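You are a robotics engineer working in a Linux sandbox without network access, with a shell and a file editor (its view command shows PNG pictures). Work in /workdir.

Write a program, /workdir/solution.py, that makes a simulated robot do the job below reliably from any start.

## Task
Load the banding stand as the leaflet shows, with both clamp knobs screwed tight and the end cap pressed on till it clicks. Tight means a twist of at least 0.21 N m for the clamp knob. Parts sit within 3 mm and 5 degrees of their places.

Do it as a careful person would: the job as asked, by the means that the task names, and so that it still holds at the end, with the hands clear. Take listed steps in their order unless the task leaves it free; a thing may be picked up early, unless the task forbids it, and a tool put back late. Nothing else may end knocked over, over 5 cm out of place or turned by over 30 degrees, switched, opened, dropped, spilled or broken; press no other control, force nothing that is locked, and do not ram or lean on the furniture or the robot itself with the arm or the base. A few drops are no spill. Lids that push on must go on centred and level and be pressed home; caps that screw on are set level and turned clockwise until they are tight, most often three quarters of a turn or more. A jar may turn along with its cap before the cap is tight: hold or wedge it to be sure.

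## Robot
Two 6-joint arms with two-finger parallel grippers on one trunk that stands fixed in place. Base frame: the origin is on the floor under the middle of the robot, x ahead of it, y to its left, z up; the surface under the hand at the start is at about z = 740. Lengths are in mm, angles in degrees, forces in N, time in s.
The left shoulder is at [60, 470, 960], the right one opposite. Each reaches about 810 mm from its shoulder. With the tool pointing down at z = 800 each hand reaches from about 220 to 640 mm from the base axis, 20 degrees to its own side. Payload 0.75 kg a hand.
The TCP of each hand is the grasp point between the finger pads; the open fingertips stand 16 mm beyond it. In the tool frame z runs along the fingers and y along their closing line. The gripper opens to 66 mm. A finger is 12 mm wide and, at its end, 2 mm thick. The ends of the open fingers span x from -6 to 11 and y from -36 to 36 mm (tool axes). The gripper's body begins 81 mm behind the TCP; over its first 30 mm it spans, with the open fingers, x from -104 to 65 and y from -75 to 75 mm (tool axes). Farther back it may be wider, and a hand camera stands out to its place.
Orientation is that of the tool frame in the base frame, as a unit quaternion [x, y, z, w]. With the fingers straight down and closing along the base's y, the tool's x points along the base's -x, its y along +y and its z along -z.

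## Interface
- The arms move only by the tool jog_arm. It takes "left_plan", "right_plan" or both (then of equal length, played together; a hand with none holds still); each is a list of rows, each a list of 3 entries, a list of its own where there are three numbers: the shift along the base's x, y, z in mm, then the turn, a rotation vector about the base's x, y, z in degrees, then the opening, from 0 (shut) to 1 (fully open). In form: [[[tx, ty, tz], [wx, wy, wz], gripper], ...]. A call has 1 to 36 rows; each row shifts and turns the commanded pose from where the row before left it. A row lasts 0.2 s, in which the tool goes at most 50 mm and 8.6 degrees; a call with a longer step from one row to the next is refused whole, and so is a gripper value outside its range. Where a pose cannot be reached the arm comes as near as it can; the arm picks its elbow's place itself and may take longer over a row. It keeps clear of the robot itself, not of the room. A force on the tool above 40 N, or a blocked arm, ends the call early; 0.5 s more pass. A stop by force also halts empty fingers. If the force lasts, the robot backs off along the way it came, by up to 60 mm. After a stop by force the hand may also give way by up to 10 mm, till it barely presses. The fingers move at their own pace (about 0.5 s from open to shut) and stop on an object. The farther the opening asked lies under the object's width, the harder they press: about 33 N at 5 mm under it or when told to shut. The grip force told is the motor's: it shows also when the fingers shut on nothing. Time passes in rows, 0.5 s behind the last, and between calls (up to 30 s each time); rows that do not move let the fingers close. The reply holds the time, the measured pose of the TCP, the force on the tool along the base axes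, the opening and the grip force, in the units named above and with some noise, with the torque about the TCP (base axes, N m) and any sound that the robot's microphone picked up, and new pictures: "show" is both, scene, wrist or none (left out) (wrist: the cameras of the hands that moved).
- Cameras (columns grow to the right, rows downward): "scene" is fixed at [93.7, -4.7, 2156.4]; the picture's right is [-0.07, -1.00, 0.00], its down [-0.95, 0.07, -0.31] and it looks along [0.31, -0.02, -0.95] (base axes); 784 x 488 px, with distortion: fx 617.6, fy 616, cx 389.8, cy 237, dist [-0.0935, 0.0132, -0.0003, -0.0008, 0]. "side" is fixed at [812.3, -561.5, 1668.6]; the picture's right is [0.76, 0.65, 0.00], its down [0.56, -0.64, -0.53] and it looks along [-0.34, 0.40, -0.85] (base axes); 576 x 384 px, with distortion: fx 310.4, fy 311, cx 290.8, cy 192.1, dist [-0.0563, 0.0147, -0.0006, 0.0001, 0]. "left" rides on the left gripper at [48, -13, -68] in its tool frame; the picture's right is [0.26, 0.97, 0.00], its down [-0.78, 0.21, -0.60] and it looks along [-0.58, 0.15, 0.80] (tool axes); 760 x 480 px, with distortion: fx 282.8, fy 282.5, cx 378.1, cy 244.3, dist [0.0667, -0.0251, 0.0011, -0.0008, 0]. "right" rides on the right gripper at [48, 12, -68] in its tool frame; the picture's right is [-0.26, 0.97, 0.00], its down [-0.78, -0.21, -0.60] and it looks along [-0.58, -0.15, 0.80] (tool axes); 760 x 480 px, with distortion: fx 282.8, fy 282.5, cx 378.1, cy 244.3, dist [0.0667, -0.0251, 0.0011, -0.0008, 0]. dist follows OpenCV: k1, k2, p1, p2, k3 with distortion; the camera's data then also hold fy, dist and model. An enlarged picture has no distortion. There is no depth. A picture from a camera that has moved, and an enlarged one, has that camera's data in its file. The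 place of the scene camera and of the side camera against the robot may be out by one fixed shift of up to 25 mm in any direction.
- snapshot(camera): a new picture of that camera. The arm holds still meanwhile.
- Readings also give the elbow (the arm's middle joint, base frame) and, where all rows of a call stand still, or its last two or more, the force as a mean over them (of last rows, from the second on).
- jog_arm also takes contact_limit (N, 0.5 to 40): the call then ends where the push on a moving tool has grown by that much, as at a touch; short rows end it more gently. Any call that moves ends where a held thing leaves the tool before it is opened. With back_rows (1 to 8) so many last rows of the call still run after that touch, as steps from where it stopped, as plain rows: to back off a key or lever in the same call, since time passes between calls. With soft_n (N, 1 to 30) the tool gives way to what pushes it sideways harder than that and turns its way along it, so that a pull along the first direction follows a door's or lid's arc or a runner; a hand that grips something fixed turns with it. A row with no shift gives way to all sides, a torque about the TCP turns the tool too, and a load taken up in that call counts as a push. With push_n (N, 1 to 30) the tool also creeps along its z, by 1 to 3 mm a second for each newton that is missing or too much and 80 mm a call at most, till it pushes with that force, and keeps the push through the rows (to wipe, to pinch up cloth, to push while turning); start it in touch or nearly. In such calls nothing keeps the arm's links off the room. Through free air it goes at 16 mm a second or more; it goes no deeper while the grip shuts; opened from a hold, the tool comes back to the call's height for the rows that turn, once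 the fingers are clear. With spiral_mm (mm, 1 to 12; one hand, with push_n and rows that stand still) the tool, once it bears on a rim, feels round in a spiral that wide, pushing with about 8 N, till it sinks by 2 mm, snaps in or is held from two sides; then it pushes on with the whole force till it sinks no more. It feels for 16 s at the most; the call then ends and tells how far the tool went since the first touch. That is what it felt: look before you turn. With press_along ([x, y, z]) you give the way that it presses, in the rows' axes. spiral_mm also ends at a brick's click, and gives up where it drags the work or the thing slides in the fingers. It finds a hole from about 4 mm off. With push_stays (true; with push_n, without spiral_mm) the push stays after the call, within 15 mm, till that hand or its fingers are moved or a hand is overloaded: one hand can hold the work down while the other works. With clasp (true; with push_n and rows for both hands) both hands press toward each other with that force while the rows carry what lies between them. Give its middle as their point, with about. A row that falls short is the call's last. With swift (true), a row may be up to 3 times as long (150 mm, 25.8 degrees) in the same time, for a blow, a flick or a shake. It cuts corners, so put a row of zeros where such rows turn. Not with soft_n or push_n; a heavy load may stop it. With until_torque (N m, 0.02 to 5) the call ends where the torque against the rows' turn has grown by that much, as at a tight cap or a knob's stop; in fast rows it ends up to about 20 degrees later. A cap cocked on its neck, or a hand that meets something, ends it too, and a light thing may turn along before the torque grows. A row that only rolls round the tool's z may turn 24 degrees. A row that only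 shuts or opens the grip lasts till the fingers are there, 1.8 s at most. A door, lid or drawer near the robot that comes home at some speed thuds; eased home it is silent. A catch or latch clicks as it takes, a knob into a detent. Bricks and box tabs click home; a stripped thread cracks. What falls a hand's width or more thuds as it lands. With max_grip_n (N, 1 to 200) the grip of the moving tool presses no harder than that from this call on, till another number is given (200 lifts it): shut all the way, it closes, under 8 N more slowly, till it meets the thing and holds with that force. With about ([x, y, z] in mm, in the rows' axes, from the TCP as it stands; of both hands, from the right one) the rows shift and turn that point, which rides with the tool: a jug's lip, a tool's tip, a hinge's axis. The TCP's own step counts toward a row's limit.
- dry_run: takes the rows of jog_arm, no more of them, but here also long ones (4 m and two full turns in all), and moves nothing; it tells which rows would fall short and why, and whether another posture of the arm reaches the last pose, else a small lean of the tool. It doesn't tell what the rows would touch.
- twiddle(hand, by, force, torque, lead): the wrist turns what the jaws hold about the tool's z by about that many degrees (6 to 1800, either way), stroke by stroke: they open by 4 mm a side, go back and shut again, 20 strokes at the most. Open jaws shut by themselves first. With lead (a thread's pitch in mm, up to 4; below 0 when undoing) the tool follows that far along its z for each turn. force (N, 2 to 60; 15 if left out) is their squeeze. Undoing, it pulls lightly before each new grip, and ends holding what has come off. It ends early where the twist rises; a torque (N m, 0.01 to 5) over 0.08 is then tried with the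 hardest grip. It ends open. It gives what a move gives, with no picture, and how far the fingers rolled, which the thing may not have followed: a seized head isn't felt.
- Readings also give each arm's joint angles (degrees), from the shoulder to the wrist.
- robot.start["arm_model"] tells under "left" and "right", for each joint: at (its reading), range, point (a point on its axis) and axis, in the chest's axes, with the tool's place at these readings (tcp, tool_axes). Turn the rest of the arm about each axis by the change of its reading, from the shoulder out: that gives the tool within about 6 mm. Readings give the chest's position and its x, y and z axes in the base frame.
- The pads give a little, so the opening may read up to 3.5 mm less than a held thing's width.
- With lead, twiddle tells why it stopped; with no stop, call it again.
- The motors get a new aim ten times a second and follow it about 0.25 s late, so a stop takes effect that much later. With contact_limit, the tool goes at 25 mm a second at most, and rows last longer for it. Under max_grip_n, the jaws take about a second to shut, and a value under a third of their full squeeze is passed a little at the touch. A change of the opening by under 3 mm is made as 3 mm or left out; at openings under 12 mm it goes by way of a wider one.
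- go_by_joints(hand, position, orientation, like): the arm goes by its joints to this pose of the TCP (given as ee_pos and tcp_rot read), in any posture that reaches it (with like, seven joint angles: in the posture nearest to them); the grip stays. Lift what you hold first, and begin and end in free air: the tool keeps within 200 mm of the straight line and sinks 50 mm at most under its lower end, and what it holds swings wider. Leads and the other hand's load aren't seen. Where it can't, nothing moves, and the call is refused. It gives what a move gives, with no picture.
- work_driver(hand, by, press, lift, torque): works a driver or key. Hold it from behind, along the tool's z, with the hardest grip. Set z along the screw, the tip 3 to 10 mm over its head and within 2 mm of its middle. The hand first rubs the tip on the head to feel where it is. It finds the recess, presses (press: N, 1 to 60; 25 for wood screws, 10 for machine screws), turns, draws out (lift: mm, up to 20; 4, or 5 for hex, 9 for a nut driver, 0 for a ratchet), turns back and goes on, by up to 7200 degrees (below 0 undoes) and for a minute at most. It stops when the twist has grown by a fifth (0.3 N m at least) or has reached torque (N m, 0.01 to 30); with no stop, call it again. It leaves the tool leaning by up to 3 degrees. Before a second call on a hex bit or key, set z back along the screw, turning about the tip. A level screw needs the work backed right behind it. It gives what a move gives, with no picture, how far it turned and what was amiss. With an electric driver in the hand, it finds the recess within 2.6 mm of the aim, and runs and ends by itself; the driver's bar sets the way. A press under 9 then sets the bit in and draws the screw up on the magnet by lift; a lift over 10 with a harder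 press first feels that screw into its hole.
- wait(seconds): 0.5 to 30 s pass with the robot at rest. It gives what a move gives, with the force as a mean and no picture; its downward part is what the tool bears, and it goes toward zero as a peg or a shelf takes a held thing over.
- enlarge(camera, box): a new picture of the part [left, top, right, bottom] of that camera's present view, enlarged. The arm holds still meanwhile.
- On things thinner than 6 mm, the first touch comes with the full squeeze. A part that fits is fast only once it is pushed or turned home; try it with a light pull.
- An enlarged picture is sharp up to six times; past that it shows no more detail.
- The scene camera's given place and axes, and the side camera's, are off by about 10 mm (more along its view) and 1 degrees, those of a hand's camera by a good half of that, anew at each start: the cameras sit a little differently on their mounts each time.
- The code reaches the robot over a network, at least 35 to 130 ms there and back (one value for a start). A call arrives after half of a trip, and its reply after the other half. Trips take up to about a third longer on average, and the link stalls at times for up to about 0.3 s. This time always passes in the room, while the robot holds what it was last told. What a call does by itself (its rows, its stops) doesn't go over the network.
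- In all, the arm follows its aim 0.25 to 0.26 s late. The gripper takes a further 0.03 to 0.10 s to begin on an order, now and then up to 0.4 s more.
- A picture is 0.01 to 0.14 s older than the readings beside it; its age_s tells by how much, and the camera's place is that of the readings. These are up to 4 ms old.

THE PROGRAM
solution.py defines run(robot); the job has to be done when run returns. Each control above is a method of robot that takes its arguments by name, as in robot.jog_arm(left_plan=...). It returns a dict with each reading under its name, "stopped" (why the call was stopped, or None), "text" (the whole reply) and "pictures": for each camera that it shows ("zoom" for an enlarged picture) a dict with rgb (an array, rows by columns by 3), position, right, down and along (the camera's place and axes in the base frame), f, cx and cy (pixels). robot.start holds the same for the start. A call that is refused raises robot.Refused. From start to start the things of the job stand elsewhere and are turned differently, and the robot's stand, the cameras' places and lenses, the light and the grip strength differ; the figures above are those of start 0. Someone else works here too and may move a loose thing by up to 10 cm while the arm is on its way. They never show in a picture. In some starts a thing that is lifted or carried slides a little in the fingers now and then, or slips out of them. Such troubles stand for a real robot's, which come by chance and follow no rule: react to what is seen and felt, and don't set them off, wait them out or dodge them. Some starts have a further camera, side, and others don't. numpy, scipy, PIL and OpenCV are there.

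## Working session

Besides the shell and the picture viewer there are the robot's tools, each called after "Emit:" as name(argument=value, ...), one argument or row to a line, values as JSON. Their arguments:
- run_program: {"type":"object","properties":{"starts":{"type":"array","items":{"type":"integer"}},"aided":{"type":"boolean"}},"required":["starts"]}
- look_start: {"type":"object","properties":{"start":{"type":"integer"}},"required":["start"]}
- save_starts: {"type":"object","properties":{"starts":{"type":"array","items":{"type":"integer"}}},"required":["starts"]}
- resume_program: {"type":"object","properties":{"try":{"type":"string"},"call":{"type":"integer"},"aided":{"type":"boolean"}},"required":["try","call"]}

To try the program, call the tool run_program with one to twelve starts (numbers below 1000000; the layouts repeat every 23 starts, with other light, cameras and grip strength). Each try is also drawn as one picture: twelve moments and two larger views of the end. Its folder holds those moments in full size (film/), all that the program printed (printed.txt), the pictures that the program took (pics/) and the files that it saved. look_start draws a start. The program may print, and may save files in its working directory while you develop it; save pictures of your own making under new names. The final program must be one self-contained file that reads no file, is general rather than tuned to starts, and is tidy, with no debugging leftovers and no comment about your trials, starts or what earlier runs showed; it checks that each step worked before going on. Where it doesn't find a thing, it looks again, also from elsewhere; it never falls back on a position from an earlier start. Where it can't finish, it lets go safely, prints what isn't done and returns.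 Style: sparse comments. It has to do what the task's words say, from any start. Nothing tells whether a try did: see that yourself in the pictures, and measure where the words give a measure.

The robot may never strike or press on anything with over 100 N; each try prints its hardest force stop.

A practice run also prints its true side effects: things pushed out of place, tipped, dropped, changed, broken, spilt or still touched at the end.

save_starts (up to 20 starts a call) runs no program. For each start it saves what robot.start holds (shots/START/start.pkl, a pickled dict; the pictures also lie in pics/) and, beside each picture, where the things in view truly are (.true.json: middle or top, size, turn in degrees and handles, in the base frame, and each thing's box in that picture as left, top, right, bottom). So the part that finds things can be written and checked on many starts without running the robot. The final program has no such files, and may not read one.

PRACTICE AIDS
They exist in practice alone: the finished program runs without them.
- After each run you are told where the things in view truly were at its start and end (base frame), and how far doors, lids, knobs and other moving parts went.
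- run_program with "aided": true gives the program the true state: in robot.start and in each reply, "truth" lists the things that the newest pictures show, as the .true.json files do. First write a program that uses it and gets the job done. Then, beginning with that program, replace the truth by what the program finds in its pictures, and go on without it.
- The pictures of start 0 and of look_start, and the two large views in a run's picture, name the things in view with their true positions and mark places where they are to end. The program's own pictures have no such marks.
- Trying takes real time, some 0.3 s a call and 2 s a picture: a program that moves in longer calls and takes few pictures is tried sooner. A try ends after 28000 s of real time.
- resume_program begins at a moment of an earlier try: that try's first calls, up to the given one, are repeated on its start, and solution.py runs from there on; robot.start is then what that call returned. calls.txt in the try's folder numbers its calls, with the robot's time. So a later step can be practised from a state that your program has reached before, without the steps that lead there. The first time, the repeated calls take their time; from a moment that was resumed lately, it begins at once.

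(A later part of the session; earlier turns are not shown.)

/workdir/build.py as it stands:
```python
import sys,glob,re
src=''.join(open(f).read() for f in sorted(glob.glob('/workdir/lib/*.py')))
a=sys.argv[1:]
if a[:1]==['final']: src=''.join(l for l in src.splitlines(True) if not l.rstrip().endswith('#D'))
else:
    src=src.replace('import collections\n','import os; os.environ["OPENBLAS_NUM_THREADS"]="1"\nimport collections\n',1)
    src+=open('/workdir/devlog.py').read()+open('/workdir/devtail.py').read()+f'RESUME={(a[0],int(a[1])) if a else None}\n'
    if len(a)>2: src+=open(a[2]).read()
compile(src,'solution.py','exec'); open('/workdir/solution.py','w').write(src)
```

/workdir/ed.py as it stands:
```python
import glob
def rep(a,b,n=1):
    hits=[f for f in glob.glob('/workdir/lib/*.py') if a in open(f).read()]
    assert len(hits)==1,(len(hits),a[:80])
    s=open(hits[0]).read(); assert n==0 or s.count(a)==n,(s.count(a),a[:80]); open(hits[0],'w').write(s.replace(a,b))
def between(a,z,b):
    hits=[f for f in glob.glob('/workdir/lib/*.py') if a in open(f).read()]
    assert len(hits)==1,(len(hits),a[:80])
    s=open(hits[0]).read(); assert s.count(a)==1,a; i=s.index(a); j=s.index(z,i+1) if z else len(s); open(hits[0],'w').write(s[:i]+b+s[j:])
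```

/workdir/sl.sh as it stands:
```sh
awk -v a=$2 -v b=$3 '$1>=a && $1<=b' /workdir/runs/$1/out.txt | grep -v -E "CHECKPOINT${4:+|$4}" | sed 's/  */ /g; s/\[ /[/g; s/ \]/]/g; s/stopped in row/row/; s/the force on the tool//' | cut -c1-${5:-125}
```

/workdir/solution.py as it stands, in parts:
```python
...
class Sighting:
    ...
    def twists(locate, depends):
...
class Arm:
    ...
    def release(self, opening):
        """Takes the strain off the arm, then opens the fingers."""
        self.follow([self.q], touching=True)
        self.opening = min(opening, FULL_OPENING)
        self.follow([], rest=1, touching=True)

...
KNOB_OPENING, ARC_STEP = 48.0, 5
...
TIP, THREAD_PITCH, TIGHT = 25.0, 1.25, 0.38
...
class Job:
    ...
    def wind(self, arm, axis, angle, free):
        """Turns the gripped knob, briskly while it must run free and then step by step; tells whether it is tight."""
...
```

```bash
cd /workdir && cat lib/g_job.py
```

```text
# ---------------------------------------------------------------- the job

TALL, MIDDLE, SHORT = range(3)
# the leaflet's steps: part, post, height of its underside over the plate
LEAFLET = [
    ("spacer sleeve", SHORT, 0), ("brake disc", TALL, 0),
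    ("green hub", SHORT, 30), ("yellow hub", TALL, 8),
    ("paper roll", SHORT, 38), ("film reel", TALL, 16),
    ("guide roller", MIDDLE, 0), ("keeper disc", SHORT, 68), ("blue hub", TALL, 100),
    (CAP, MIDDLE, 100.5), (KNOB, SHORT, 76), (KNOB, TALL, 124),
]
TIP, THREAD_PITCH, TIGHT = 25.0, 1.25, 0.38
FINGERTIP = np.array([7.0, 0.0, 16.0])
# poses of the left hand (point, azimuth, lean); the right hand takes their mirror images
PARK = (250, 400, 1050), 0, 0
SURVEY = [
    ((330, 330, 1100), 0, 10), ((310, 70, 1100), -15, 14), ((400, 110, 1050), -65, 25), ((410, 40, 980), -20, 3),
    ((500, 190, 970), 10, -3), ((400, 180, 1050), 70, 10), ((420, 250, 1010), 35, 30), ((430, 350, 970), -10, 0),
    ((560, 340, 980), 0, -3), ((520, 500, 1000), 5, 0), ((480, 430, 1050), -85, 28), ((570, 370, 975), -140, 0),
    ((480, 200, 980), -150, 5),
]
SURVEY_SHIFTS = (0, 0, 0), (-70, 40, 10), (40, -40, 0)


def screwed(tool, axis, angle):
    return shift(z=-angle * THREAD_PITCH / 360) @ turn_about(axis, [0, 0, -angle]) @ tool


def mirrored(arm, point, azimuth, lean):
    sign = 1 if arm.side == "left" else -1
    return tool_pose(np.multiply(point, [1, sign, 1]), sign * azimuth, lean)


class Job:
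    def __init__(self, robot):
        self.robot = robot
        self.arms = [Arm(robot, side) for side in SHOULDER]
        self.scene = Scene()
        self.last_seen = []

    # ------------------------------------------------------------ getting about

    def go(self, arm, tool):
        for other in self.arms:
            if other is not arm:
                self.park(other)
        arm.move(Obstacles(self.scene).route(arm, *arm.through([tool])), rest=1)

    def park(self, arm):
        goal = arm.solve(mirrored(arm, *PARK))
        if np.abs(goal - arm.q).max() > 12:
            arm.move(Obstacles(self.scene).route(arm, goal) if self.scene.stand else swing(arm.q, goal))

    def back_off(self, arm, part):
        far, near = approach_poses(arm.tool, part)
        path = map(arm.solve, subdivided([arm.tool, near], 10)[1:] + subdivided([near, far], 20)[1:])
        arm.move(list(itertools.takewhile(within_limits, path)), rest=1)

    # ------------------------------------------------------------ looking

    def overview(self, offset):
        views = []
        for arm in self.arms:
            for other in self.arms:
                self.park(other)
            for pose, opening in zip(SURVEY, itertools.cycle((66, 0, 66, 25))):
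                goal = arm.solve(shift(*offset) @ mirrored(arm, *pose))
                if within_limits(goal):
                    arm.opening = opening
                    arm.move(swing(arm.q, goal), rest=2)
                    views.append(arm.look())
        return views

    def get_bearings(self):
        for offset in SURVEY_SHIFTS:
            self.scene, views = Scene(), self.overview(offset)
            try:
                self.scene.survey(self.arms, views)
            except Trouble:
                continue
            log("survey", self.scene.missing())  #D
            if len(self.scene.missing()) < 5:
                return self.chase_guesses(views)
        raise Trouble("the parts cannot be made out")

    def close_views(self, point, distance):
        """Pictures of a point from three sides."""
        arm = min(self.arms, key=lambda arm: norm(point - SHOULDER[arm.side]))
        obstacles, views = Obstacles(self.scene), []
        arm.opening = FULL_OPENING
        for aside in (-50, 0, 50):
            azimuth = heading(point - SHOULDER[arm.side]) + aside
            for further, lean in itertools.product((0, 40, 90), (0, 10, 20, 30, 40, 50)):
                tool = tool_pose(point, azimuth, lean) @ shift(0.2 * distance - 20, 0, -distance - further)
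                q = arm.solve(tool)
                if within_limits(q) and obstacles.room(arm, q, FULL_OPENING) > 18:
                    self.go(arm, tool)
                    views.append(arm.look())
                    break
        return views

    def look_for(self, name, around, reach):
        """Seeks a part near a point, at first from afar if the reach is wide."""
        scene = self.scene
        for distance in (230, 130) if reach > 40 else (130,):
            views = self.close_views(around, distance)
            found = scene.find(name, views, scene.bodies(), True, around=around, reach=reach) if views else NO_MATCH
            log("LOOK_FOR", name, distance, len(views), round(found.quality, 2), found.body and (found.body.middle, round(found.body.tilt)))  #D
            if found.quality < 0.2:
                return False
            around, reach = found.body.middle, 40
        return scene.accept(found, 0.4)

    def look_on_post(self, seat):
        part = seat.part
        views = self.close_views(part.middle + seat.entry * UP, 90 + part.shape.height / 2)
        found = self.scene.find_on_post(part.name, views, part.pose[:3, 3], seat.entry)
        log("LOOK_ON_POST", len(views), round(found.quality, 2), found.body and (found.body.middle - part.middle, round(found.body.tilt)))  #D
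        return self.scene.accept(found, 0.5)

    def chase_guesses(self, views):
        scene = self.scene
        for name in scene.missing():
            refuted = []
            for _ in range(3):
                guess = scene.find(name, views, scene.bodies() + refuted, True)
                if guess.quality < 0.1 or self.look_for(name, guess.body.middle, 40):
                    break
                refuted.append(guess.body)

    def look_all_over(self, offset):
        views = self.overview(offset)
        self.scene.revise(views)
        log("REVISED", self.scene.missing())  #D
        self.chase_guesses(views)

    def lose_track(self, part):
        self.scene.parts.remove(part)
        self.last_seen.append((part.name, part.middle))

    def locate(self, seat):
        """The part for a seat; whatever went out of sight is sought first."""
        scene, name, offsets = self.scene, seat.part.name, list(SURVEY_SHIFTS)
        while self.last_seen:
            lost, point = self.last_seen.pop()
            if lost not in scene.missing():
                continue
            if lost == name and norm((point - seat.part.middle)[:2]) < 70 and self.look_on_post(seat):
                continue
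            if not self.look_for(lost, np.array([*point[:2], TABLE + 15]), 150):
                self.look_all_over(offsets[0])
        while not any(part.name == name for part in scene.parts):
            if not offsets:
                raise Lost(f"the {name} is nowhere to be seen")
            if not self.look_on_post(seat):
                self.look_all_over(offsets.pop())
        return min((part for part in scene.parts if part.name == name), key=lambda part: norm(part.middle - seat.part.middle))

    def check_resting(self, part, view):
        spread = (2, 2, 0.6, 0.3, 0.3, 3) if abs(part.tilt - 90) > 87 else (2, 2, 0.8, 2, 2, 3)
        axis, flipped = part.pose[:3, 2], [part.pose @ part.shape.flip] * (part.name in (KNOB, CAP))
        if not self.scene.confirm(part, [view], 20 if abs(part.tilt - 90) < 30 else 7, spread, 0.4, or_at=flipped):
            self.lose_track(part)
            raise Trouble(f"the {part.name} is not where it was")
        if axis @ part.pose[:3, 2] < 0:
            raise Trouble(f"the {part.name} lies the other way round")

    def check_held(self, arm, view):
        part, spread = arm.held, (3, 0.6, 3, 1.5, 6, 1.5)
        if not self.scene.confirm(part, [view], 7, spread, 0.5):
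            trials = [Body(part.shape, turn_about([3, 0, 10], [0, pitch, 0]) @ part.pose, held=True)
                      for pitch in range(-40, 41, 4)]
            part.place(max(trials, key=lambda trial: slide_to_edges(trial, [view], 14, (), 0.75)).pose)
            if not self.scene.confirm(part, [view], 2, spread, 0.2):
                raise Trouble(f"the {part.name} cannot be made out in the fingers")

    def check_stand(self, view):
        """Corrects the stand's pose if enough of it is in sight; tells whether it was."""
        scene = self.scene
        if Sighting(view, scene.stand, scene.parts).share < 0.12:
            return False
        if not scene.confirm(scene.stand, [view], 8, (1.5, 1.5, 0.4, 0.02, 0.02, 0.5), 0.28):
            raise Astray("the stand is not where it was")
        return True

    def check_on_post(self, part, step, view):
        self.check_stand(view)
        if not self.scene.confirm(part, [view], 3, (1, 1, 2, 1, 1, 1), 0.4, or_at=[self.seat_for(*step).part.pose]):
            self.lose_track(part)
            raise Trouble(f"the {part.name} is not where it was let go")

    # ------------------------------------------------------------ handling

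    def close_in(self, arm, part, tool, above, leeway):
        """Lowers the open fingers round a part and shuts them."""
        for attempt in range(6):
            arm.follow(arm.line(above, 8) + arm.line(tool, 6, above), contact_limit=16)
            error = arm.tool[:3, 3] - tool[:3, 3]
            log("close_in", error, arm.force)  #D
            if abs(error[2]) < leeway + 0.2 * attempt and norm(error[:2]) < 2.2 + 0.3 * attempt:
                arm.grip()
                log("width", arm.width, GRIPS[part.name].width)  #D
                if arm.grasps(part):
                    return
                break
        self.lose_track(part)
        raise Trouble(f"the fingers missed the {part.name}")

    def pick(self, arm, part, place, hold):
        arm.opening = FULL_OPENING
        planned, tool = part.pose, hold.tool
        for stage in (0, 1):
            pose = approach_poses(tool, part)[stage]
            if stage:
                arm.opening = hold.opening
                arm.move(arm.line(pose), rest=2)
            else:
                self.go(arm, pose)
            self.check_resting(part, arm.look())
            tool = shift(*part.middle) @ turn(*aligning(planned[:3, 2], part.pose[:3, 2])) \
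                @ shift(*-apply(planned, part.shape.middle)) @ hold.tool
        above = approach_poses(tool, part)[1] @ shift(z=8)
        self.close_in(arm, part, tool, above, 0.7 + GRIPS[part.name].length / 9)
        part.place(inverse(arm.tool) @ part.pose)
        part.place(shift(y=-part.middle[1]) @ part.pose)
        arm.held, part.held = part, True
        if place.entry is None:
            arm.move(arm.line(shift(*unit((above - tool)[:3, 3]) * 32) @ arm.tool, 8), rest=1)
        elif arm.follow(arm.line(shift(z=place.entry + 16) @ arm.tool, 8), contact_limit=14):
            self.let_go(arm, hold.opening)
            raise Trouble(f"the {part.name} does not come off its post")
        self.check_held(arm, arm.look())

    def tool_for(self, arm, pose, like):
        """The tool pose that brings the held part onto a pose's axis, turned about it like the given one."""
        part = arm.held
        axis = (like @ part.pose)[:3, 2]
        wanted = pose[:3, 2] * (-1 if part.shape.reversible and axis @ pose[:3, 2] < 0 else 1)
        tool = turn(*aligning(axis, wanted)) @ like
        return shift(*apply(pose, part.shape.middle) - apply(tool, part.middle)) @ tool

    def refit(self, arm, place, hold):
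        """The planned hold, or another if the part has slid in the fingers."""
        tool = self.tool_for(arm, place.part.pose, hold.tool)
        if max(map(norm, step_between(hold.tool, tool))) > 6:
            hold = place.hold_with(arm, Obstacles(self.scene), inverse(place.part.pose) @ tool)
            log("REFIT", hold and hold.cost)  #D
        if not hold:
            raise Trouble(f"the {arm.held.name} has slid too far in the fingers")
        return hold

    def let_go(self, arm, opening):
        part, arm.held = arm.held, None
        part.held = False
        part.place(arm.tool @ part.pose, FLAT)
        if part.shape.reversible and part.tilt > 90:
            part.place(part.pose @ part.shape.flip)
        arm.release(opening)
        return part

    def lower(self, arm, tool, pace, force=0.0, **options):
        """Goes down towards a pose; returns how far the hand stays above it."""
        path = arm.line(tool, pace)
        arm.follow(path + [arm.pushing(path[-1], push) for push in np.arange(1, force + 0.1)], touching=True, **options)
        log("lower", force, step_between(tool, arm.tool)[0], arm.force, arm.width)  #D
        return arm.tool[2, 3] - tool[2, 3]

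    def set_down(self, arm, tool, opening):
        arm.move(arm.line(shift(z=8) @ tool, 10))
        if self.lower(arm, shift(z=-1) @ tool, 4) > 2.5:
            self.lower(arm, tool, 4, 2)
        part = self.let_go(arm, opening)
        arm.move(arm.line(shift(z=8) @ approach_poses(arm.tool, part)[1], 10))
        return part

    def put_down(self, arm, place, hold):
        hold = self.refit(arm, place, hold)
        self.go(arm, shift(z=28) @ self.tool_for(arm, place.part.pose, hold.tool))
        self.check_held(arm, arm.look())
        hold = self.refit(arm, place, hold)
        part = self.set_down(arm, self.tool_for(arm, place.part.pose, hold.tool), hold.opening)
        part.place(shift(*(part.middle - place.part.middle)[:2]) @ place.part.pose)

    def set_aside(self, arm):
        """Puts the held part on the table, upright if the grasp allows."""
        part, obstacles = arm.held, Obstacles(self.scene)
        wish = mirrored(arm, (340, 100, TABLE), 0, 0)[:3, 3]
        spots = sorted(self.scene.free_spots(part), key=lambda spot: norm(spot - wish)) or [wish]
        holds = (Place(part.name, shift(*spot)).hold_with(arm, obstacles, inverse(part.pose)) for spot in spots[:40:4])
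        hold = next(filter(None, holds), None)
        tool = hold.tool if hold else tool_pose(spots[0], heading(spots[0] - SHOULDER[arm.side]), 0)
        lowest = min(apply(tool @ part.pose, part.shape.skin(4.0))[:, 2].min(), apply(tool, FINGER)[:, 2].min())
        tool = shift(z=TABLE - lowest) @ tool
        self.go(arm, shift(z=28) @ tool)
        self.set_down(arm, tool, arm.width + 16)
        self.lose_track(part)

    def withdraw(self, arm):
        """Gets a hand empty and clear after a mishap."""
        def rise():
            tool = arm.tool
            if tool[2, 3] < TABLE + 190:
                arm.follow([arm.raised(arm.q, tool[2, 3] + height) for height in range(10, 51, 10)])

        if arm.held and arm.grasps(arm.held):
            try:
                rise()
                self.set_aside(arm)
            except (Trouble, self.robot.Refused) as trouble:
                print(f"While putting it aside: {trouble}.")
        if arm.held:
            self.lose_track(self.let_go(arm, arm.width + 16))
        elif arm.opening < arm.width - 3:
            arm.release(arm.width + 16)
        rise()

    # ------------------------------------------------------------ work at the posts

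    def seat_for(self, name, post, height):
        pin, at = STAND.pins[post]
        return Place(name, shift(*apply(self.scene.stand.pose, at + height * UP)), pin.height - height)

    def post_top(self, post):
        pin, at = STAND.pins[post]
        return apply(self.scene.stand.pose, at + pin.height * UP)

    def post_tip(self, post):
        """The top of a post as a body of its own, and the bodies that may hide it."""
        stand, pin = self.scene.stand, STAND.pins[post][0]
        tip = Round([(r, max(z - pin.height + TIP, 0)) for r, z in pin.profile])
        others = [Body(shape, stand.pose @ shift(*at)) for i, (shape, at) in enumerate(stand.shape.pins) if i != post]
        return Body(tip, shift(*self.post_top(post) - TIP * UP), name="tip"), others + self.scene.parts

    def viewpoint(self, arm, post, hold):
        """A pose over a post from which its tip and the stand show beside the held part."""
        scene, obstacles, options = self.scene, Obstacles(self.scene), []
        tip, others = self.post_tip(post)
        surroundings = Body(Round([(8, TIP / 2), (8, TIP + 4)]), tip.pose)
        hover = shift(z=24) @ self.tool_for(arm, shift(*self.post_top(post)), hold.tool) @ shift(z=-18)
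        ahead = unit(hover[:3, 0] * [-1, -1, 0])
        for offset in itertools.product((-75, -50, -25, 0, 12, 24), (-36, -18, 0, 18, 36), (0, 15, 30)):
            move = np.array(offset) @ [ahead, np.cross(UP, ahead), UP]
            view = arm.view.imagined_from(shift(*move) @ hover)
            worth = Sighting(view, surroundings, others).share + 3 * min(0.2, Sighting(view, scene.stand, scene.parts).share)
            options.append((norm(move) / 140 - worth, move))
        for _, move in sorted(options, key=lambda option: option[0]):
            postures = [arm.solve(shift(*share * move) @ hover) for share in (1, 0.5)]
            if all(within_limits(q) and obstacles.room(arm, q, arm.width, arm.held) > 4 for q in postures):
                log("viewpoint", move, round(-_, 2))  #D
                return shift(*move) @ hover
        return hover

    def aim_at_post(self, arm, post, view):
        """Where the post's top is, as this arm sees it from here."""
        sure = self.check_stand(view)
        tip, others = self.post_tip(post)
        spread = (0.7, 0.7, 0.4, 0.01, 0.01, 0.01) if sure else (2, 2, 0.3, 0.01, 0.01, 0.01)
        seen = self.scene.confirm(tip, [arm.magnify(view, tip.middle, 3)], 1.5 if sure else 6, spread, 0.4, others)
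        if not (seen or sure):
            raise Astray("the post is not where it was")
        return tip.middle + TIP / 2 * UP

    def home_in(self, arm, tool, point, tolerance):
        """Brings a point of the tool frame to where it is at the given tool pose."""
        for attempt in range(8):
            arm.move(arm.run_up(tool))
            error = apply(arm.tool, point) - apply(tool, point)
            log("home", attempt, error)  #D
            if norm(error[:2]) < tolerance + 0.08 * attempt and abs(error[2]) < 2.5:
                return

    def wiggle(self, arm, tool, radius):
        """Circles round a pose, so that a part that bears on a rim finds the way in."""
        circle = [shift(*radius * turn(z=angle)[:3, 0]) @ tool for angle in range(0, 361, 45)]
        arm.follow(arm.through(circle + [tool]), touching=True)

    def thread_on(self, arm, post, seat, hold):
        """Gets the held part's bore over a post; returns the tool pose that brings it to its seat."""
        part = arm.held
        for attempt in range(7):
            if attempt:
                arm.move(arm.line(shift(z=20) @ arm.tool, 7))
            hold = self.refit(arm, seat, hold)
            self.go(arm, self.viewpoint(arm, post, hold))
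            view = arm.look()
            self.check_held(arm, view)
            top = self.aim_at_post(arm, post, view)
            tool = self.tool_for(arm, shift(*top), hold.tool)
            if norm(step_between(hold.tool, tool)[1]) > 8:
                continue
            mouth = apply(inverse(tool), top)
            self.home_in(arm, shift(z=3) @ tool, mouth, 1.2 if part.shape.bore > 5 else 0.7)
            self.lower(arm, shift(z=tool[2, 3] - 4 - arm.tool[2, 3]) @ arm.tool, 3)
            for radius in (1.5,) if part.name == KNOB else (1.5, 2.5):
                log("entry", apply(arm.tool, mouth) - top)  #D
                if apply(arm.tool, mouth)[2] > top[2] - 2.5:
                    self.wiggle(arm, shift(z=-3.5 - radius) @ tool, radius)
            log("entered", apply(arm.tool, mouth) - top, arm.force)  #D
            if self.start_thread(arm, top) if part.name == KNOB else apply(arm.tool, mouth)[2] < top[2] - 2.5:
                return shift(z=-seat.entry) @ tool
        raise Trouble(f"the {part.name} does not go onto its post")

    def slide_down(self, arm, tool):
        """Lowers the held part along its post in short stages, so that a jam builds up little force."""
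        height = arm.tool[2, 3] - tool[2, 3]
        for above in np.linspace(height, -0.5, max(1, math.ceil(height / 20)) + 1)[1:]:
            for radius in (1.5, 3, 3):
                short = self.lower(arm, shift(z=above) @ tool, 7)
                if short < 7:
                    break
                self.wiggle(arm, shift(z=above + short - 5) @ tool, radius)
            else:
                return

    def mount(self, arm, step, seat, hold):
        part = arm.held
        tool = self.thread_on(arm, step[1], seat, hold)
        if part.name != KNOB:
            self.slide_down(arm, tool)
        self.let_go(arm, hold.opening)
        self.back_off(arm, part)
        self.check_on_post(part, step, arm.look())

    # ------------------------------------------------------------ the cap and the knobs

    def press_home(self, cap, step):
        """Presses on the cap with shut fingers, harder and harder, until it clicks."""
        obstacles, planned = Obstacles(self.scene, cap), cap.middle
        pokes = [tool_pose(planned + cap.shape.middle, azimuth, lean) @ shift(*-FINGERTIP)
                 for azimuth in range(0, 360, 10) for lean in LEANS[1:]]
        holds = {arm: best_hold(arm, obstacles, pokes, lambda tool: [shift(z=z) @ tool for z in (40, 20, -2)], [0])
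                 for arm in self.arms}
        if not any(holds.values()):
            raise Trouble("there is no way to press the end cap")
        arm = min(filter(holds.get, holds), key=lambda arm: holds[arm].cost)
        arm.opening = 0.0
        self.go(arm, shift(z=40) @ holds[arm].tool)
        self.check_on_post(cap, step, arm.look())
        tool = shift(*cap.middle - planned) @ holds[arm].tool
        self.home_in(arm, shift(z=4) @ tool, FINGERTIP, 1.3)
        self.lower(arm, shift(z=-1) @ tool, 3)
        touch = arm.q
        for force in range(3, 42, 3):
            stopped = arm.follow([arm.pushing(touch, force)], touching=True)
            log("press", force, *step_between(tool, arm.tool), arm.force)  #D
            if stopped or arm.clicked or arm.force[2] > 35 or arm.tool[2, 3] < tool[2, 3] - 5:
                break
        arm.follow(arm.line(shift(z=40) @ tool, 10), rest=1)
        self.check_on_post(cap, step, arm.look())
        if not arm.clicked:
            raise Trouble("the end cap does not click")

    def knob_offset(self, arm, top):
        self.check_held(arm, arm.look())
        log("knob_offset", apply(arm.tool, arm.held.pose[:3, 3]) - top, arm.force)  #D
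        return norm((apply(arm.tool, arm.held.pose[:3, 3]) - top)[:2])

    def start_thread(self, arm, top):
        """Gives the held knob its first turn, if it sits on the post; tells whether it stayed there."""
        if self.knob_offset(arm, top) > 1.8:
            return False
        obstacles, tool = Obstacles(self.scene), self.tool_for(arm, shift(*top - 2 * UP), arm.tool)
        path = (arm.solve(screwed(tool, top, angle)) for angle in range(0, 151, ARC_STEP))
        path = list(itertools.takewhile(lambda q: fit_to_turn(arm, obstacles, q), path))
        arm.follow([arm.pushing(q, 2) for q in path], rest=1, touching=True)
        if self.knob_offset(arm, top) < 2.8:
            return True
        arm.follow(path[::-1], touching=True)
        return False

    def wind(self, arm, axis, angle, free):
        """Turns the gripped knob, briskly while it must run free and then step by step; tells whether it is tight."""
        tool, done, twists = arm.tool, 0.0, [0.0]
        if free > 15:
            done = min(angle, free)
            path = [screwed(tool, axis, a) for a in np.linspace(0, done, math.ceil(done / 7) + 1)[1:]]
            if arm.follow(arm.through(path), touching=True, until_torque=0.35):
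                done = (heading(tool[:3, 1]) - heading(arm.tool[:3, 1]) + 10) % 360 - 10
            log("wind", round(done), arm.force, arm.torque * 100)  #D
        while done < angle and arm.width > 20:
            done += 8 if twists[-1] < TIGHT / 2 else 4
            arm.follow(arm.through([screwed(tool, axis, done)]), touching=True)
            twists.append((arm.torque @ arm.tool[:3, 2] / arm.tool[2, 2] + arm.torque[2]) / 2)
            log("twist", done, round(twists[-1], 2), arm.torque[2], arm.width)  #D
            if min(twists[-2:]) > TIGHT:
                return True
        return False

    def screw_tight(self, knob, step):
        obstacles, lowest = Obstacles(self.scene, knob), self.seat_for(*step).part.pose[:3, 3]
        arm, sweep = max(((arm, turning_arc(arm, obstacles, lowest, lean)) for arm in self.arms for lean in LEANS),
                         key=lambda way: len(way[1]))
        if len(sweep) < 2:
            raise Trouble("there is no room to turn the knob")
        angle, way_back = ARC_STEP * (len(sweep) - 1), []
        for _ in range(3200 // angle):
            axis = knob.pose[:3, 3]
            arc = [shift(*axis - lowest) @ tool for tool in sweep]
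            arm.opening = KNOB_OPENING
            if way_back:
                here = min(range(len(arc)), key=lambda i: np.abs(arm.solve(arc[i]) - arm.q).max())
                arm.move(way_back + arm.through([shift(z=14) @ tool for tool in arc[here::-1]]), rest=1)
            else:
                self.go(arm, shift(z=18) @ arc[0])
            self.check_on_post(knob, step, arm.look())
            gap = knob.middle[2] - self.seat_for(*step).part.middle[2]
            log("stroke", arm.side, round(angle_between(arc[0][:3, 2], -UP)), angle, _ * angle, round(gap, 1))  #D
            tool = shift(*knob.middle - knob.shape.middle - axis) @ arc[0]
            self.close_in(arm, knob, tool, shift(z=14) @ tool, 2.2)
            tight = self.wind(arm, knob.middle, angle, (gap - 1) * 360 / THREAD_PITCH)
            arm.release(KNOB_OPENING)
            if tight and gap < 2.5:
                knob.fast = True
                self.back_off(arm, knob)
                return self.check_on_post(knob, step, arm.look())
            way_back = arm.line(shift(z=14) @ arm.tool, 7)
        raise Trouble("the knob does not get tight")

    # ------------------------------------------------------------ the steps

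    def advance(self, step):
        """Makes the next move of a step; tells whether the step is done instead."""
        name, post, height = step
        part = self.locate(self.seat_for(*step))
        seat = self.seat_for(*step)
        off = part.middle - seat.part.middle
        centred = norm(off[:2]) < 2.8 and part.tilt < 4.5
        on_post = norm(off[:2]) < part.shape.radius and off[2] > -3
        if on_post: log("seated", off, round(part.tilt, 1))  #D
        fast = {KNOB: part.fast, CAP: any(arm.clicked for arm in self.arms)}.get(name, True)
        if centred and abs(off[2]) < 2.5 and fast:
            self.scene.count_as_loaded(part, STAND.pins[post][1] + height * UP)
            return True
        if centred and name == KNOB:
            self.screw_tight(part, step)
            return False
        if centred and name == CAP:
            self.press_home(part, step)
            return False
        start = Place(name, part.pose, max(seat.entry - off[2], 0) if on_post else None)
        move = plan_transfer(self.scene, self.arms, part, start, seat)
        self.pick(move.arm, part, start, move.source)
        if move.goal is seat:
            self.mount(move.arm, step, seat, move.target)
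        else:
            self.put_down(move.arm, move.goal, move.target)
        return False

    def load(self, step):
        mishaps, unsure = 0, False
        for arm in self.arms:
            arm.clicked = False
        for _ in range(24):
            try:
                if unsure:
                    unsure = False
                    self.look_all_over(SURVEY_SHIFTS[mishaps % 3])
                checkpoint(self, step[0])  #D
                if self.advance(step):
                    return
            except (Trouble, self.robot.Refused) as trouble:
                log("TROUBLE", trouble)  #D
                mishaps += 1
                if isinstance(trouble, Lost) or mishaps > 8:
                    raise
                print(f"Trying again: {trouble}.")
                unsure = isinstance(trouble, Astray) or mishaps % 3 == 0
                for arm in self.arms:
                    self.withdraw(arm)
        raise Trouble(f"the {step[0]} does not stay in its place")

    def work(self):
        try:
            if not self.scene.stand:
                self.get_bearings()
            for step in LEAFLET[len(self.scene.loaded):]:
                self.load(step)
            print("The stand is loaded, the end cap has clicked and both knobs are tight.")
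        except (Trouble, self.robot.Refused) as trouble:
            left = ", ".join(step[0] for step in LEAFLET[len(self.scene.loaded):])
            print(f"Cannot finish: {trouble}. Not done: {left}.")
        for arm in self.arms:
            try:
                self.withdraw(arm)
                self.park(arm)
            except (Trouble, self.robot.Refused) as trouble:
                print(f"The {arm.side} arm is not parked: {trouble}.")


def run(robot):
    Job(robot).work()
```

```bash
cd /workdir && cat lib/d_arm.py && bash sl.sh 020_start3 530 560 "" 140
```

```text
# ---------------------------------------------------------------- arm control

PLAY, PLAY_UNDER_LOAD = np.array([0.09, 0.03, 0.42, 0.18, 0.19, 0.19]), np.array([0, 0.78, 0, 0, 0, 0])
SAG = np.array([0.0, 1.25, 0.7, 6.0, 3.2, 0.0])
STIFFNESS = np.array([3.0, 5.2, 6.3, 0.8, 1.9, 0.15])  # N m per degree
LEAST_STEP = np.array([0.08, 0.1, 0.15, 0.3, 0.2, 0.3])
RUN_UP = np.array([0.5, 1.0, 1.4, 1.5, 1.6, 1.5])


def gravity_load(side, q, beyond_wrist=70.0):
    """The lever, in half metres, of a downward force about each joint."""
    elbow, wrist, _ = arm_frames(side, q)
    mass = apply(wrist, [beyond_wrist, 0, 0])
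    axes = [UP, elbow[:3, 1], elbow[:3, 1], elbow[:3, 0], (wrist @ turn(x=-q[5]))[:3, 1], UP]
    pivots = [SHOULDER[side], SHOULDER[side], elbow[:3, 3]] + [wrist[:3, 3]] * 3
    return (np.cross(UP, mass - pivots) * axes).sum(1) / 500


def swing(start, end, pace=1.0):
    count = max(1, math.ceil(np.max(np.abs(end - start) / [3.5, 3.5, 5, 7, 7, 7]) / pace))
    return [start + (end - start) * (i + 1) / count for i in range(count)]


def within_limits(q):
    return q is not None and np.all((q > JOINT_LOW) & (q < JOINT_HIGH))


class Arm:
    """Works in true joint angles and allows for misreadings, sag and friction."""

    def __init__(self, robot, side):
        self.robot, self.side = robot, side
        self.offset = Unknown([2, 1, 1, 4, 3, 4])
        self.flex = Unknown([0.01, 0.4, 0.6, 1.5, 1.5, 0.01])
        self.footing = Unknown([3, 3, 4, 0.4, 0.4])
        self.errors = [self.offset, self.flex, self.footing]
        self.eye = Unknown([8, 8, 8, 0.6, 0.6, 0.6])
        self.play = np.zeros(6)
        self.opening, self.level, self.clicked = FULL_OPENING, 110.0, False
        self.held = self.view = None
        self.note(robot.start)
        self.aim, self.landings = self.command_for(self.q), 0
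        picture = robot.snapshot(camera=side)["pictures"][side]
        self.mount = inverse(forward(side, self.reading)) @ camera_pose(picture)

    def note(self, reply):
        key = self.side + "_"
        tool = shift(*reply[key + "ee_pos"])
        tool[:3, :3] = Rotation.from_quat(reply[key + "tcp_rot"]).as_matrix()
        self.reading = solve_joints(self.side, tool, reply[key + "joint angles"][5] < 0)
        self.width = reply[key + "width"]
        self.force = np.array(reply[key + "contact_force"])
        self.torque = np.array(reply[key + "wrist_torque"])
        self.clicked |= any(sound in (reply.get("heard") or "") for sound in ("snap", "click"))

    def misreading(self, q):
        return self.offset.x + self.flex.x * gravity_load(self.side, q)

    @property
    def q(self):
        return self.reading + self.misreading(self.reading)

    @property
    def tool(self):
        return self.forward(self.q)

    def base(self):
        return shift(*self.footing.x[:3]) @ turn_about(SHOULDER[self.side], [*self.footing.x[3:], 0])

    def forward(self, q):
        return self.base() @ forward(self.side, q)

    def solve(self, tool):
        return solve_joints(self.side, inverse(self.base()) @ tool)

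    def lens(self):
        return shift(*self.eye.x[:3]) @ self.mount @ turn(*self.eye.x[3:])

    def command_for(self, q):
        return forward(self.side, q - self.misreading(q) - SAG * gravity_load(self.side, q) + self.play)

    def rows_to(self, goal):
        move, spin = step_between(self.aim, goal)
        count = max(1, math.ceil(max(norm(move) / 48, norm(spin) / 8.3)))
        self.aim = goal
        return [[(move / count).tolist(), (spin / count).tolist(), self.opening / FULL_OPENING]] * count

    def follow(self, path, rest=0, touching=False, **options):
        """Runs along joint poses; returns why it was stopped, if it was."""
        rows, before = [], self.q
        idle = np.abs(np.array([before, *path]) - before).max(0) < LEAST_STEP
        path = [np.where(idle, before, q) for q in path]
        for last, q in zip([before] + path, path):
            play = (PLAY + PLAY_UNDER_LOAD * gravity_load(self.side, q)) * np.where(idle, 0.3, 1)
            self.play = np.clip(self.play + 8 * (q - last), -play, play)
            rows += self.rows_to(self.command_for(q))
        rows += self.rows_to(self.aim) * rest
        for first in range(0, len(rows), 36):
            reply = self.robot.jog_arm(**{self.side + "_plan": rows[first:first + 36]}, show="none", **options)
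            self.note(reply)
            if reply.get("heard"): log("HEARD", reply["heard"])  #D
            if reply["stopped"]:
                break
        if reply["stopped"]:
            self.aim, self.landings = self.command_for(self.q), 0
            log("STOP", reply["stopped"][:100])  #D
        elif not touching:
            self.aim = blend(self.aim, self.command_for(self.q), max(0.35, 1 / (1.3 + self.landings)))
            self.landings += 1
        if self.held and not self.grasps(self.held):
            raise Trouble(f"the {self.held.name} slipped out of the fingers")
        return reply["stopped"]

    def grasps(self, part):
        return -6 < self.width - GRIPS[part.name].width < 3.5

    def pushing(self, q, force):
        return q + force * 0.5 * gravity_load(self.side, q, HAND) / STIFFNESS

    def move(self, path, rest=0):
        if self.follow(path, rest):
            raise Astray("the arm was stopped on its way")

    def grip(self):
        self.opening = 0.0
        self.follow([], rest=1, touching=True)

    def release(self, opening):
        """Takes the strain off the arm, then opens the fingers."""
        self.follow([self.q], touching=True)
        self.opening = min(opening, FULL_OPENING)
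        self.follow([], rest=1, touching=True)

    def look(self):
        self.view = View(self, self.robot.snapshot(camera=self.side)["pictures"][self.side])
        return self.view

    def magnify(self, view, point, times):
        half = view.size / (2 * times)
        middle = np.clip(view.project(point), half, view.size - half)
        frame = [int(edge) for edge in (*middle - half, *middle + half)]
        return View(self, self.robot.enlarge(camera=self.side, box=frame)["pictures"]["zoom"])

    def line(self, goal, pace=20.0, start=None):
        start = self.tool if start is None else start
        move, spin = step_between(start, goal)
        count = max(1, math.ceil(max(norm(move) / pace, norm(spin) / 6)))
        return self.through([blend(start, goal, (i + 1) / count) for i in range(count)])

    def through(self, tools):
        path = [self.solve(tool) for tool in tools]
        if any(q is None for q in path):
            raise Trouble("a pose is out of reach")
        return path

    def raised(self, q, height):
        tool = self.forward(q)
        rise = max(0.0, height - tool[2, 3])
        straight = self.solve(shift(z=rise) @ tool)
        if within_limits(straight) and np.abs(straight - q).max() < 60:
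            return straight
        return q - np.array([0, 1, 0, 0, 0, 0]) * rise / norm((tool[:3, 3] - SHOULDER[self.side])[:2]) / DEG

    def run_up(self, goal):
        """A path to a pose on which every joint arrives moving as it will when the hand goes further down."""
        q, above = self.through([goal, shift(z=12) @ goal])
        way = q - above
        way = np.where(way < -0.01, -1, 1) * np.maximum(np.abs(way), RUN_UP)
        return swing(self.q, q - way, 0.4) + [q - way * share for share in (1, 0.6, 0.25, 0)]


530 twist 48.0 0.01 0.04 30.5
531 twist 56.0 -0.02 0.02 30.5
532 twist 64.0 0.03 0.05 30.5
533 twist 72.0 0.0 0.03 30.5
534 twist 80.0 -0.0 0.04 30.5
535 twist 88.0 0.05 0.07 30.5
536 twist 96.0 -0.03 0.01 30.5
537 twist 104.0 0.08 0.13 30.5
538 twist 112.0 0.15 0.21 30.5
539 twist 120.0 0.28 0.34 30.5
540 twist 124.0 0.36 0.41 30.7
541 twist 128.0 0.36 0.39 30.8
542 twist 132.0 0.33 0.36 30.9
543 twist 136.0 0.23 0.24 30.9
544 twist 140.0 0.08 0.09 30.2
545 twist 148.0 0.12 0.13 29.1
546 twist 156.0 0.26 0.26 28.8
550 confirm 0.63 [-0.3 -0.3 -0.1] 0.0 [100, 96]
550 confirm clamp knob 0.86 [-0.6 -0.2 -0.7] 0.4 [100, 96, 95, 95]
550 stroke right 18 150 1800 -1.0
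551 close_in [0.8 0.7 0.] [1.3 0.8 1.6]
552 width 30.9 31.4
553 twist 8.0 0.02 0.04 30.0
554 twist 16.0 0.14 0.16 28.8
555 twist 24.0 0.37 0.41 28.8
556 twist 28.0 0.42 0.44 28.8
557 twist 32.0 0.48 0.51 29.0
```

```bash
cd /workdir && cp -r lib old/lib_020 && cat > x/e100.py <<'EOF'
from ed import *
rep('TIP, THREAD_PITCH, TIGHT = 25.0, 1.25, 0.38\n', 'TIP, THREAD_PITCH = 25.0, 1.25\nFIRM, TIGHT = 0.28, 0.38  # N m, with a margin for the friction in the readings\n')
rep('briskly while it must run free and then step by step; tells whether it is tight."""', 'briskly while it must run free and then step by step; returns the twist reached."""')
rep('tool, done, twists = arm.tool, 0.0, [0.0]\n', 'tool, done, twists = arm.tool, 0.0, [0.0, 0.0]\n')
rep('''            if min(twists[-2:]) > TIGHT:
                return True
        return False
''', '''            if min(twists[-2:]) > TIGHT:
                break
        return max(map(min, twists, twists[1:]))
''')
rep('angle, way_back = ARC_STEP * (len(sweep) - 1), []\n', 'angle, way_back, firm_strokes = ARC_STEP * (len(sweep) - 1), [], 0\n')
rep('''            tight = self.wind(arm, knob.middle, angle, (gap - 1) * 360 / THREAD_PITCH)
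            arm.release(KNOB_OPENING)
            if tight and gap < 2.5:
''', '''            twist = self.wind(arm, knob.middle, angle, (gap - 1) * 360 / THREAD_PITCH)
            arm.release(KNOB_OPENING)
            firm_strokes += twist > FIRM
            if (twist > TIGHT or firm_strokes > 2) and gap < 2.5:
''')
EOF
PYTHONPATH=. python x/e100.py && python build.py && tail -3 solution.py
```

```text
def said(r): return [l[:200] for l in r['text'].splitlines() if not l.startswith(('t:','left_','right_','chest','left joints','right joints'))]
def truth(*names): return [(t['centre'], t['yaw']) for t in _R.last.get('truth', []) if any(n in t['name'] for n in names)]
RESUME=None
```

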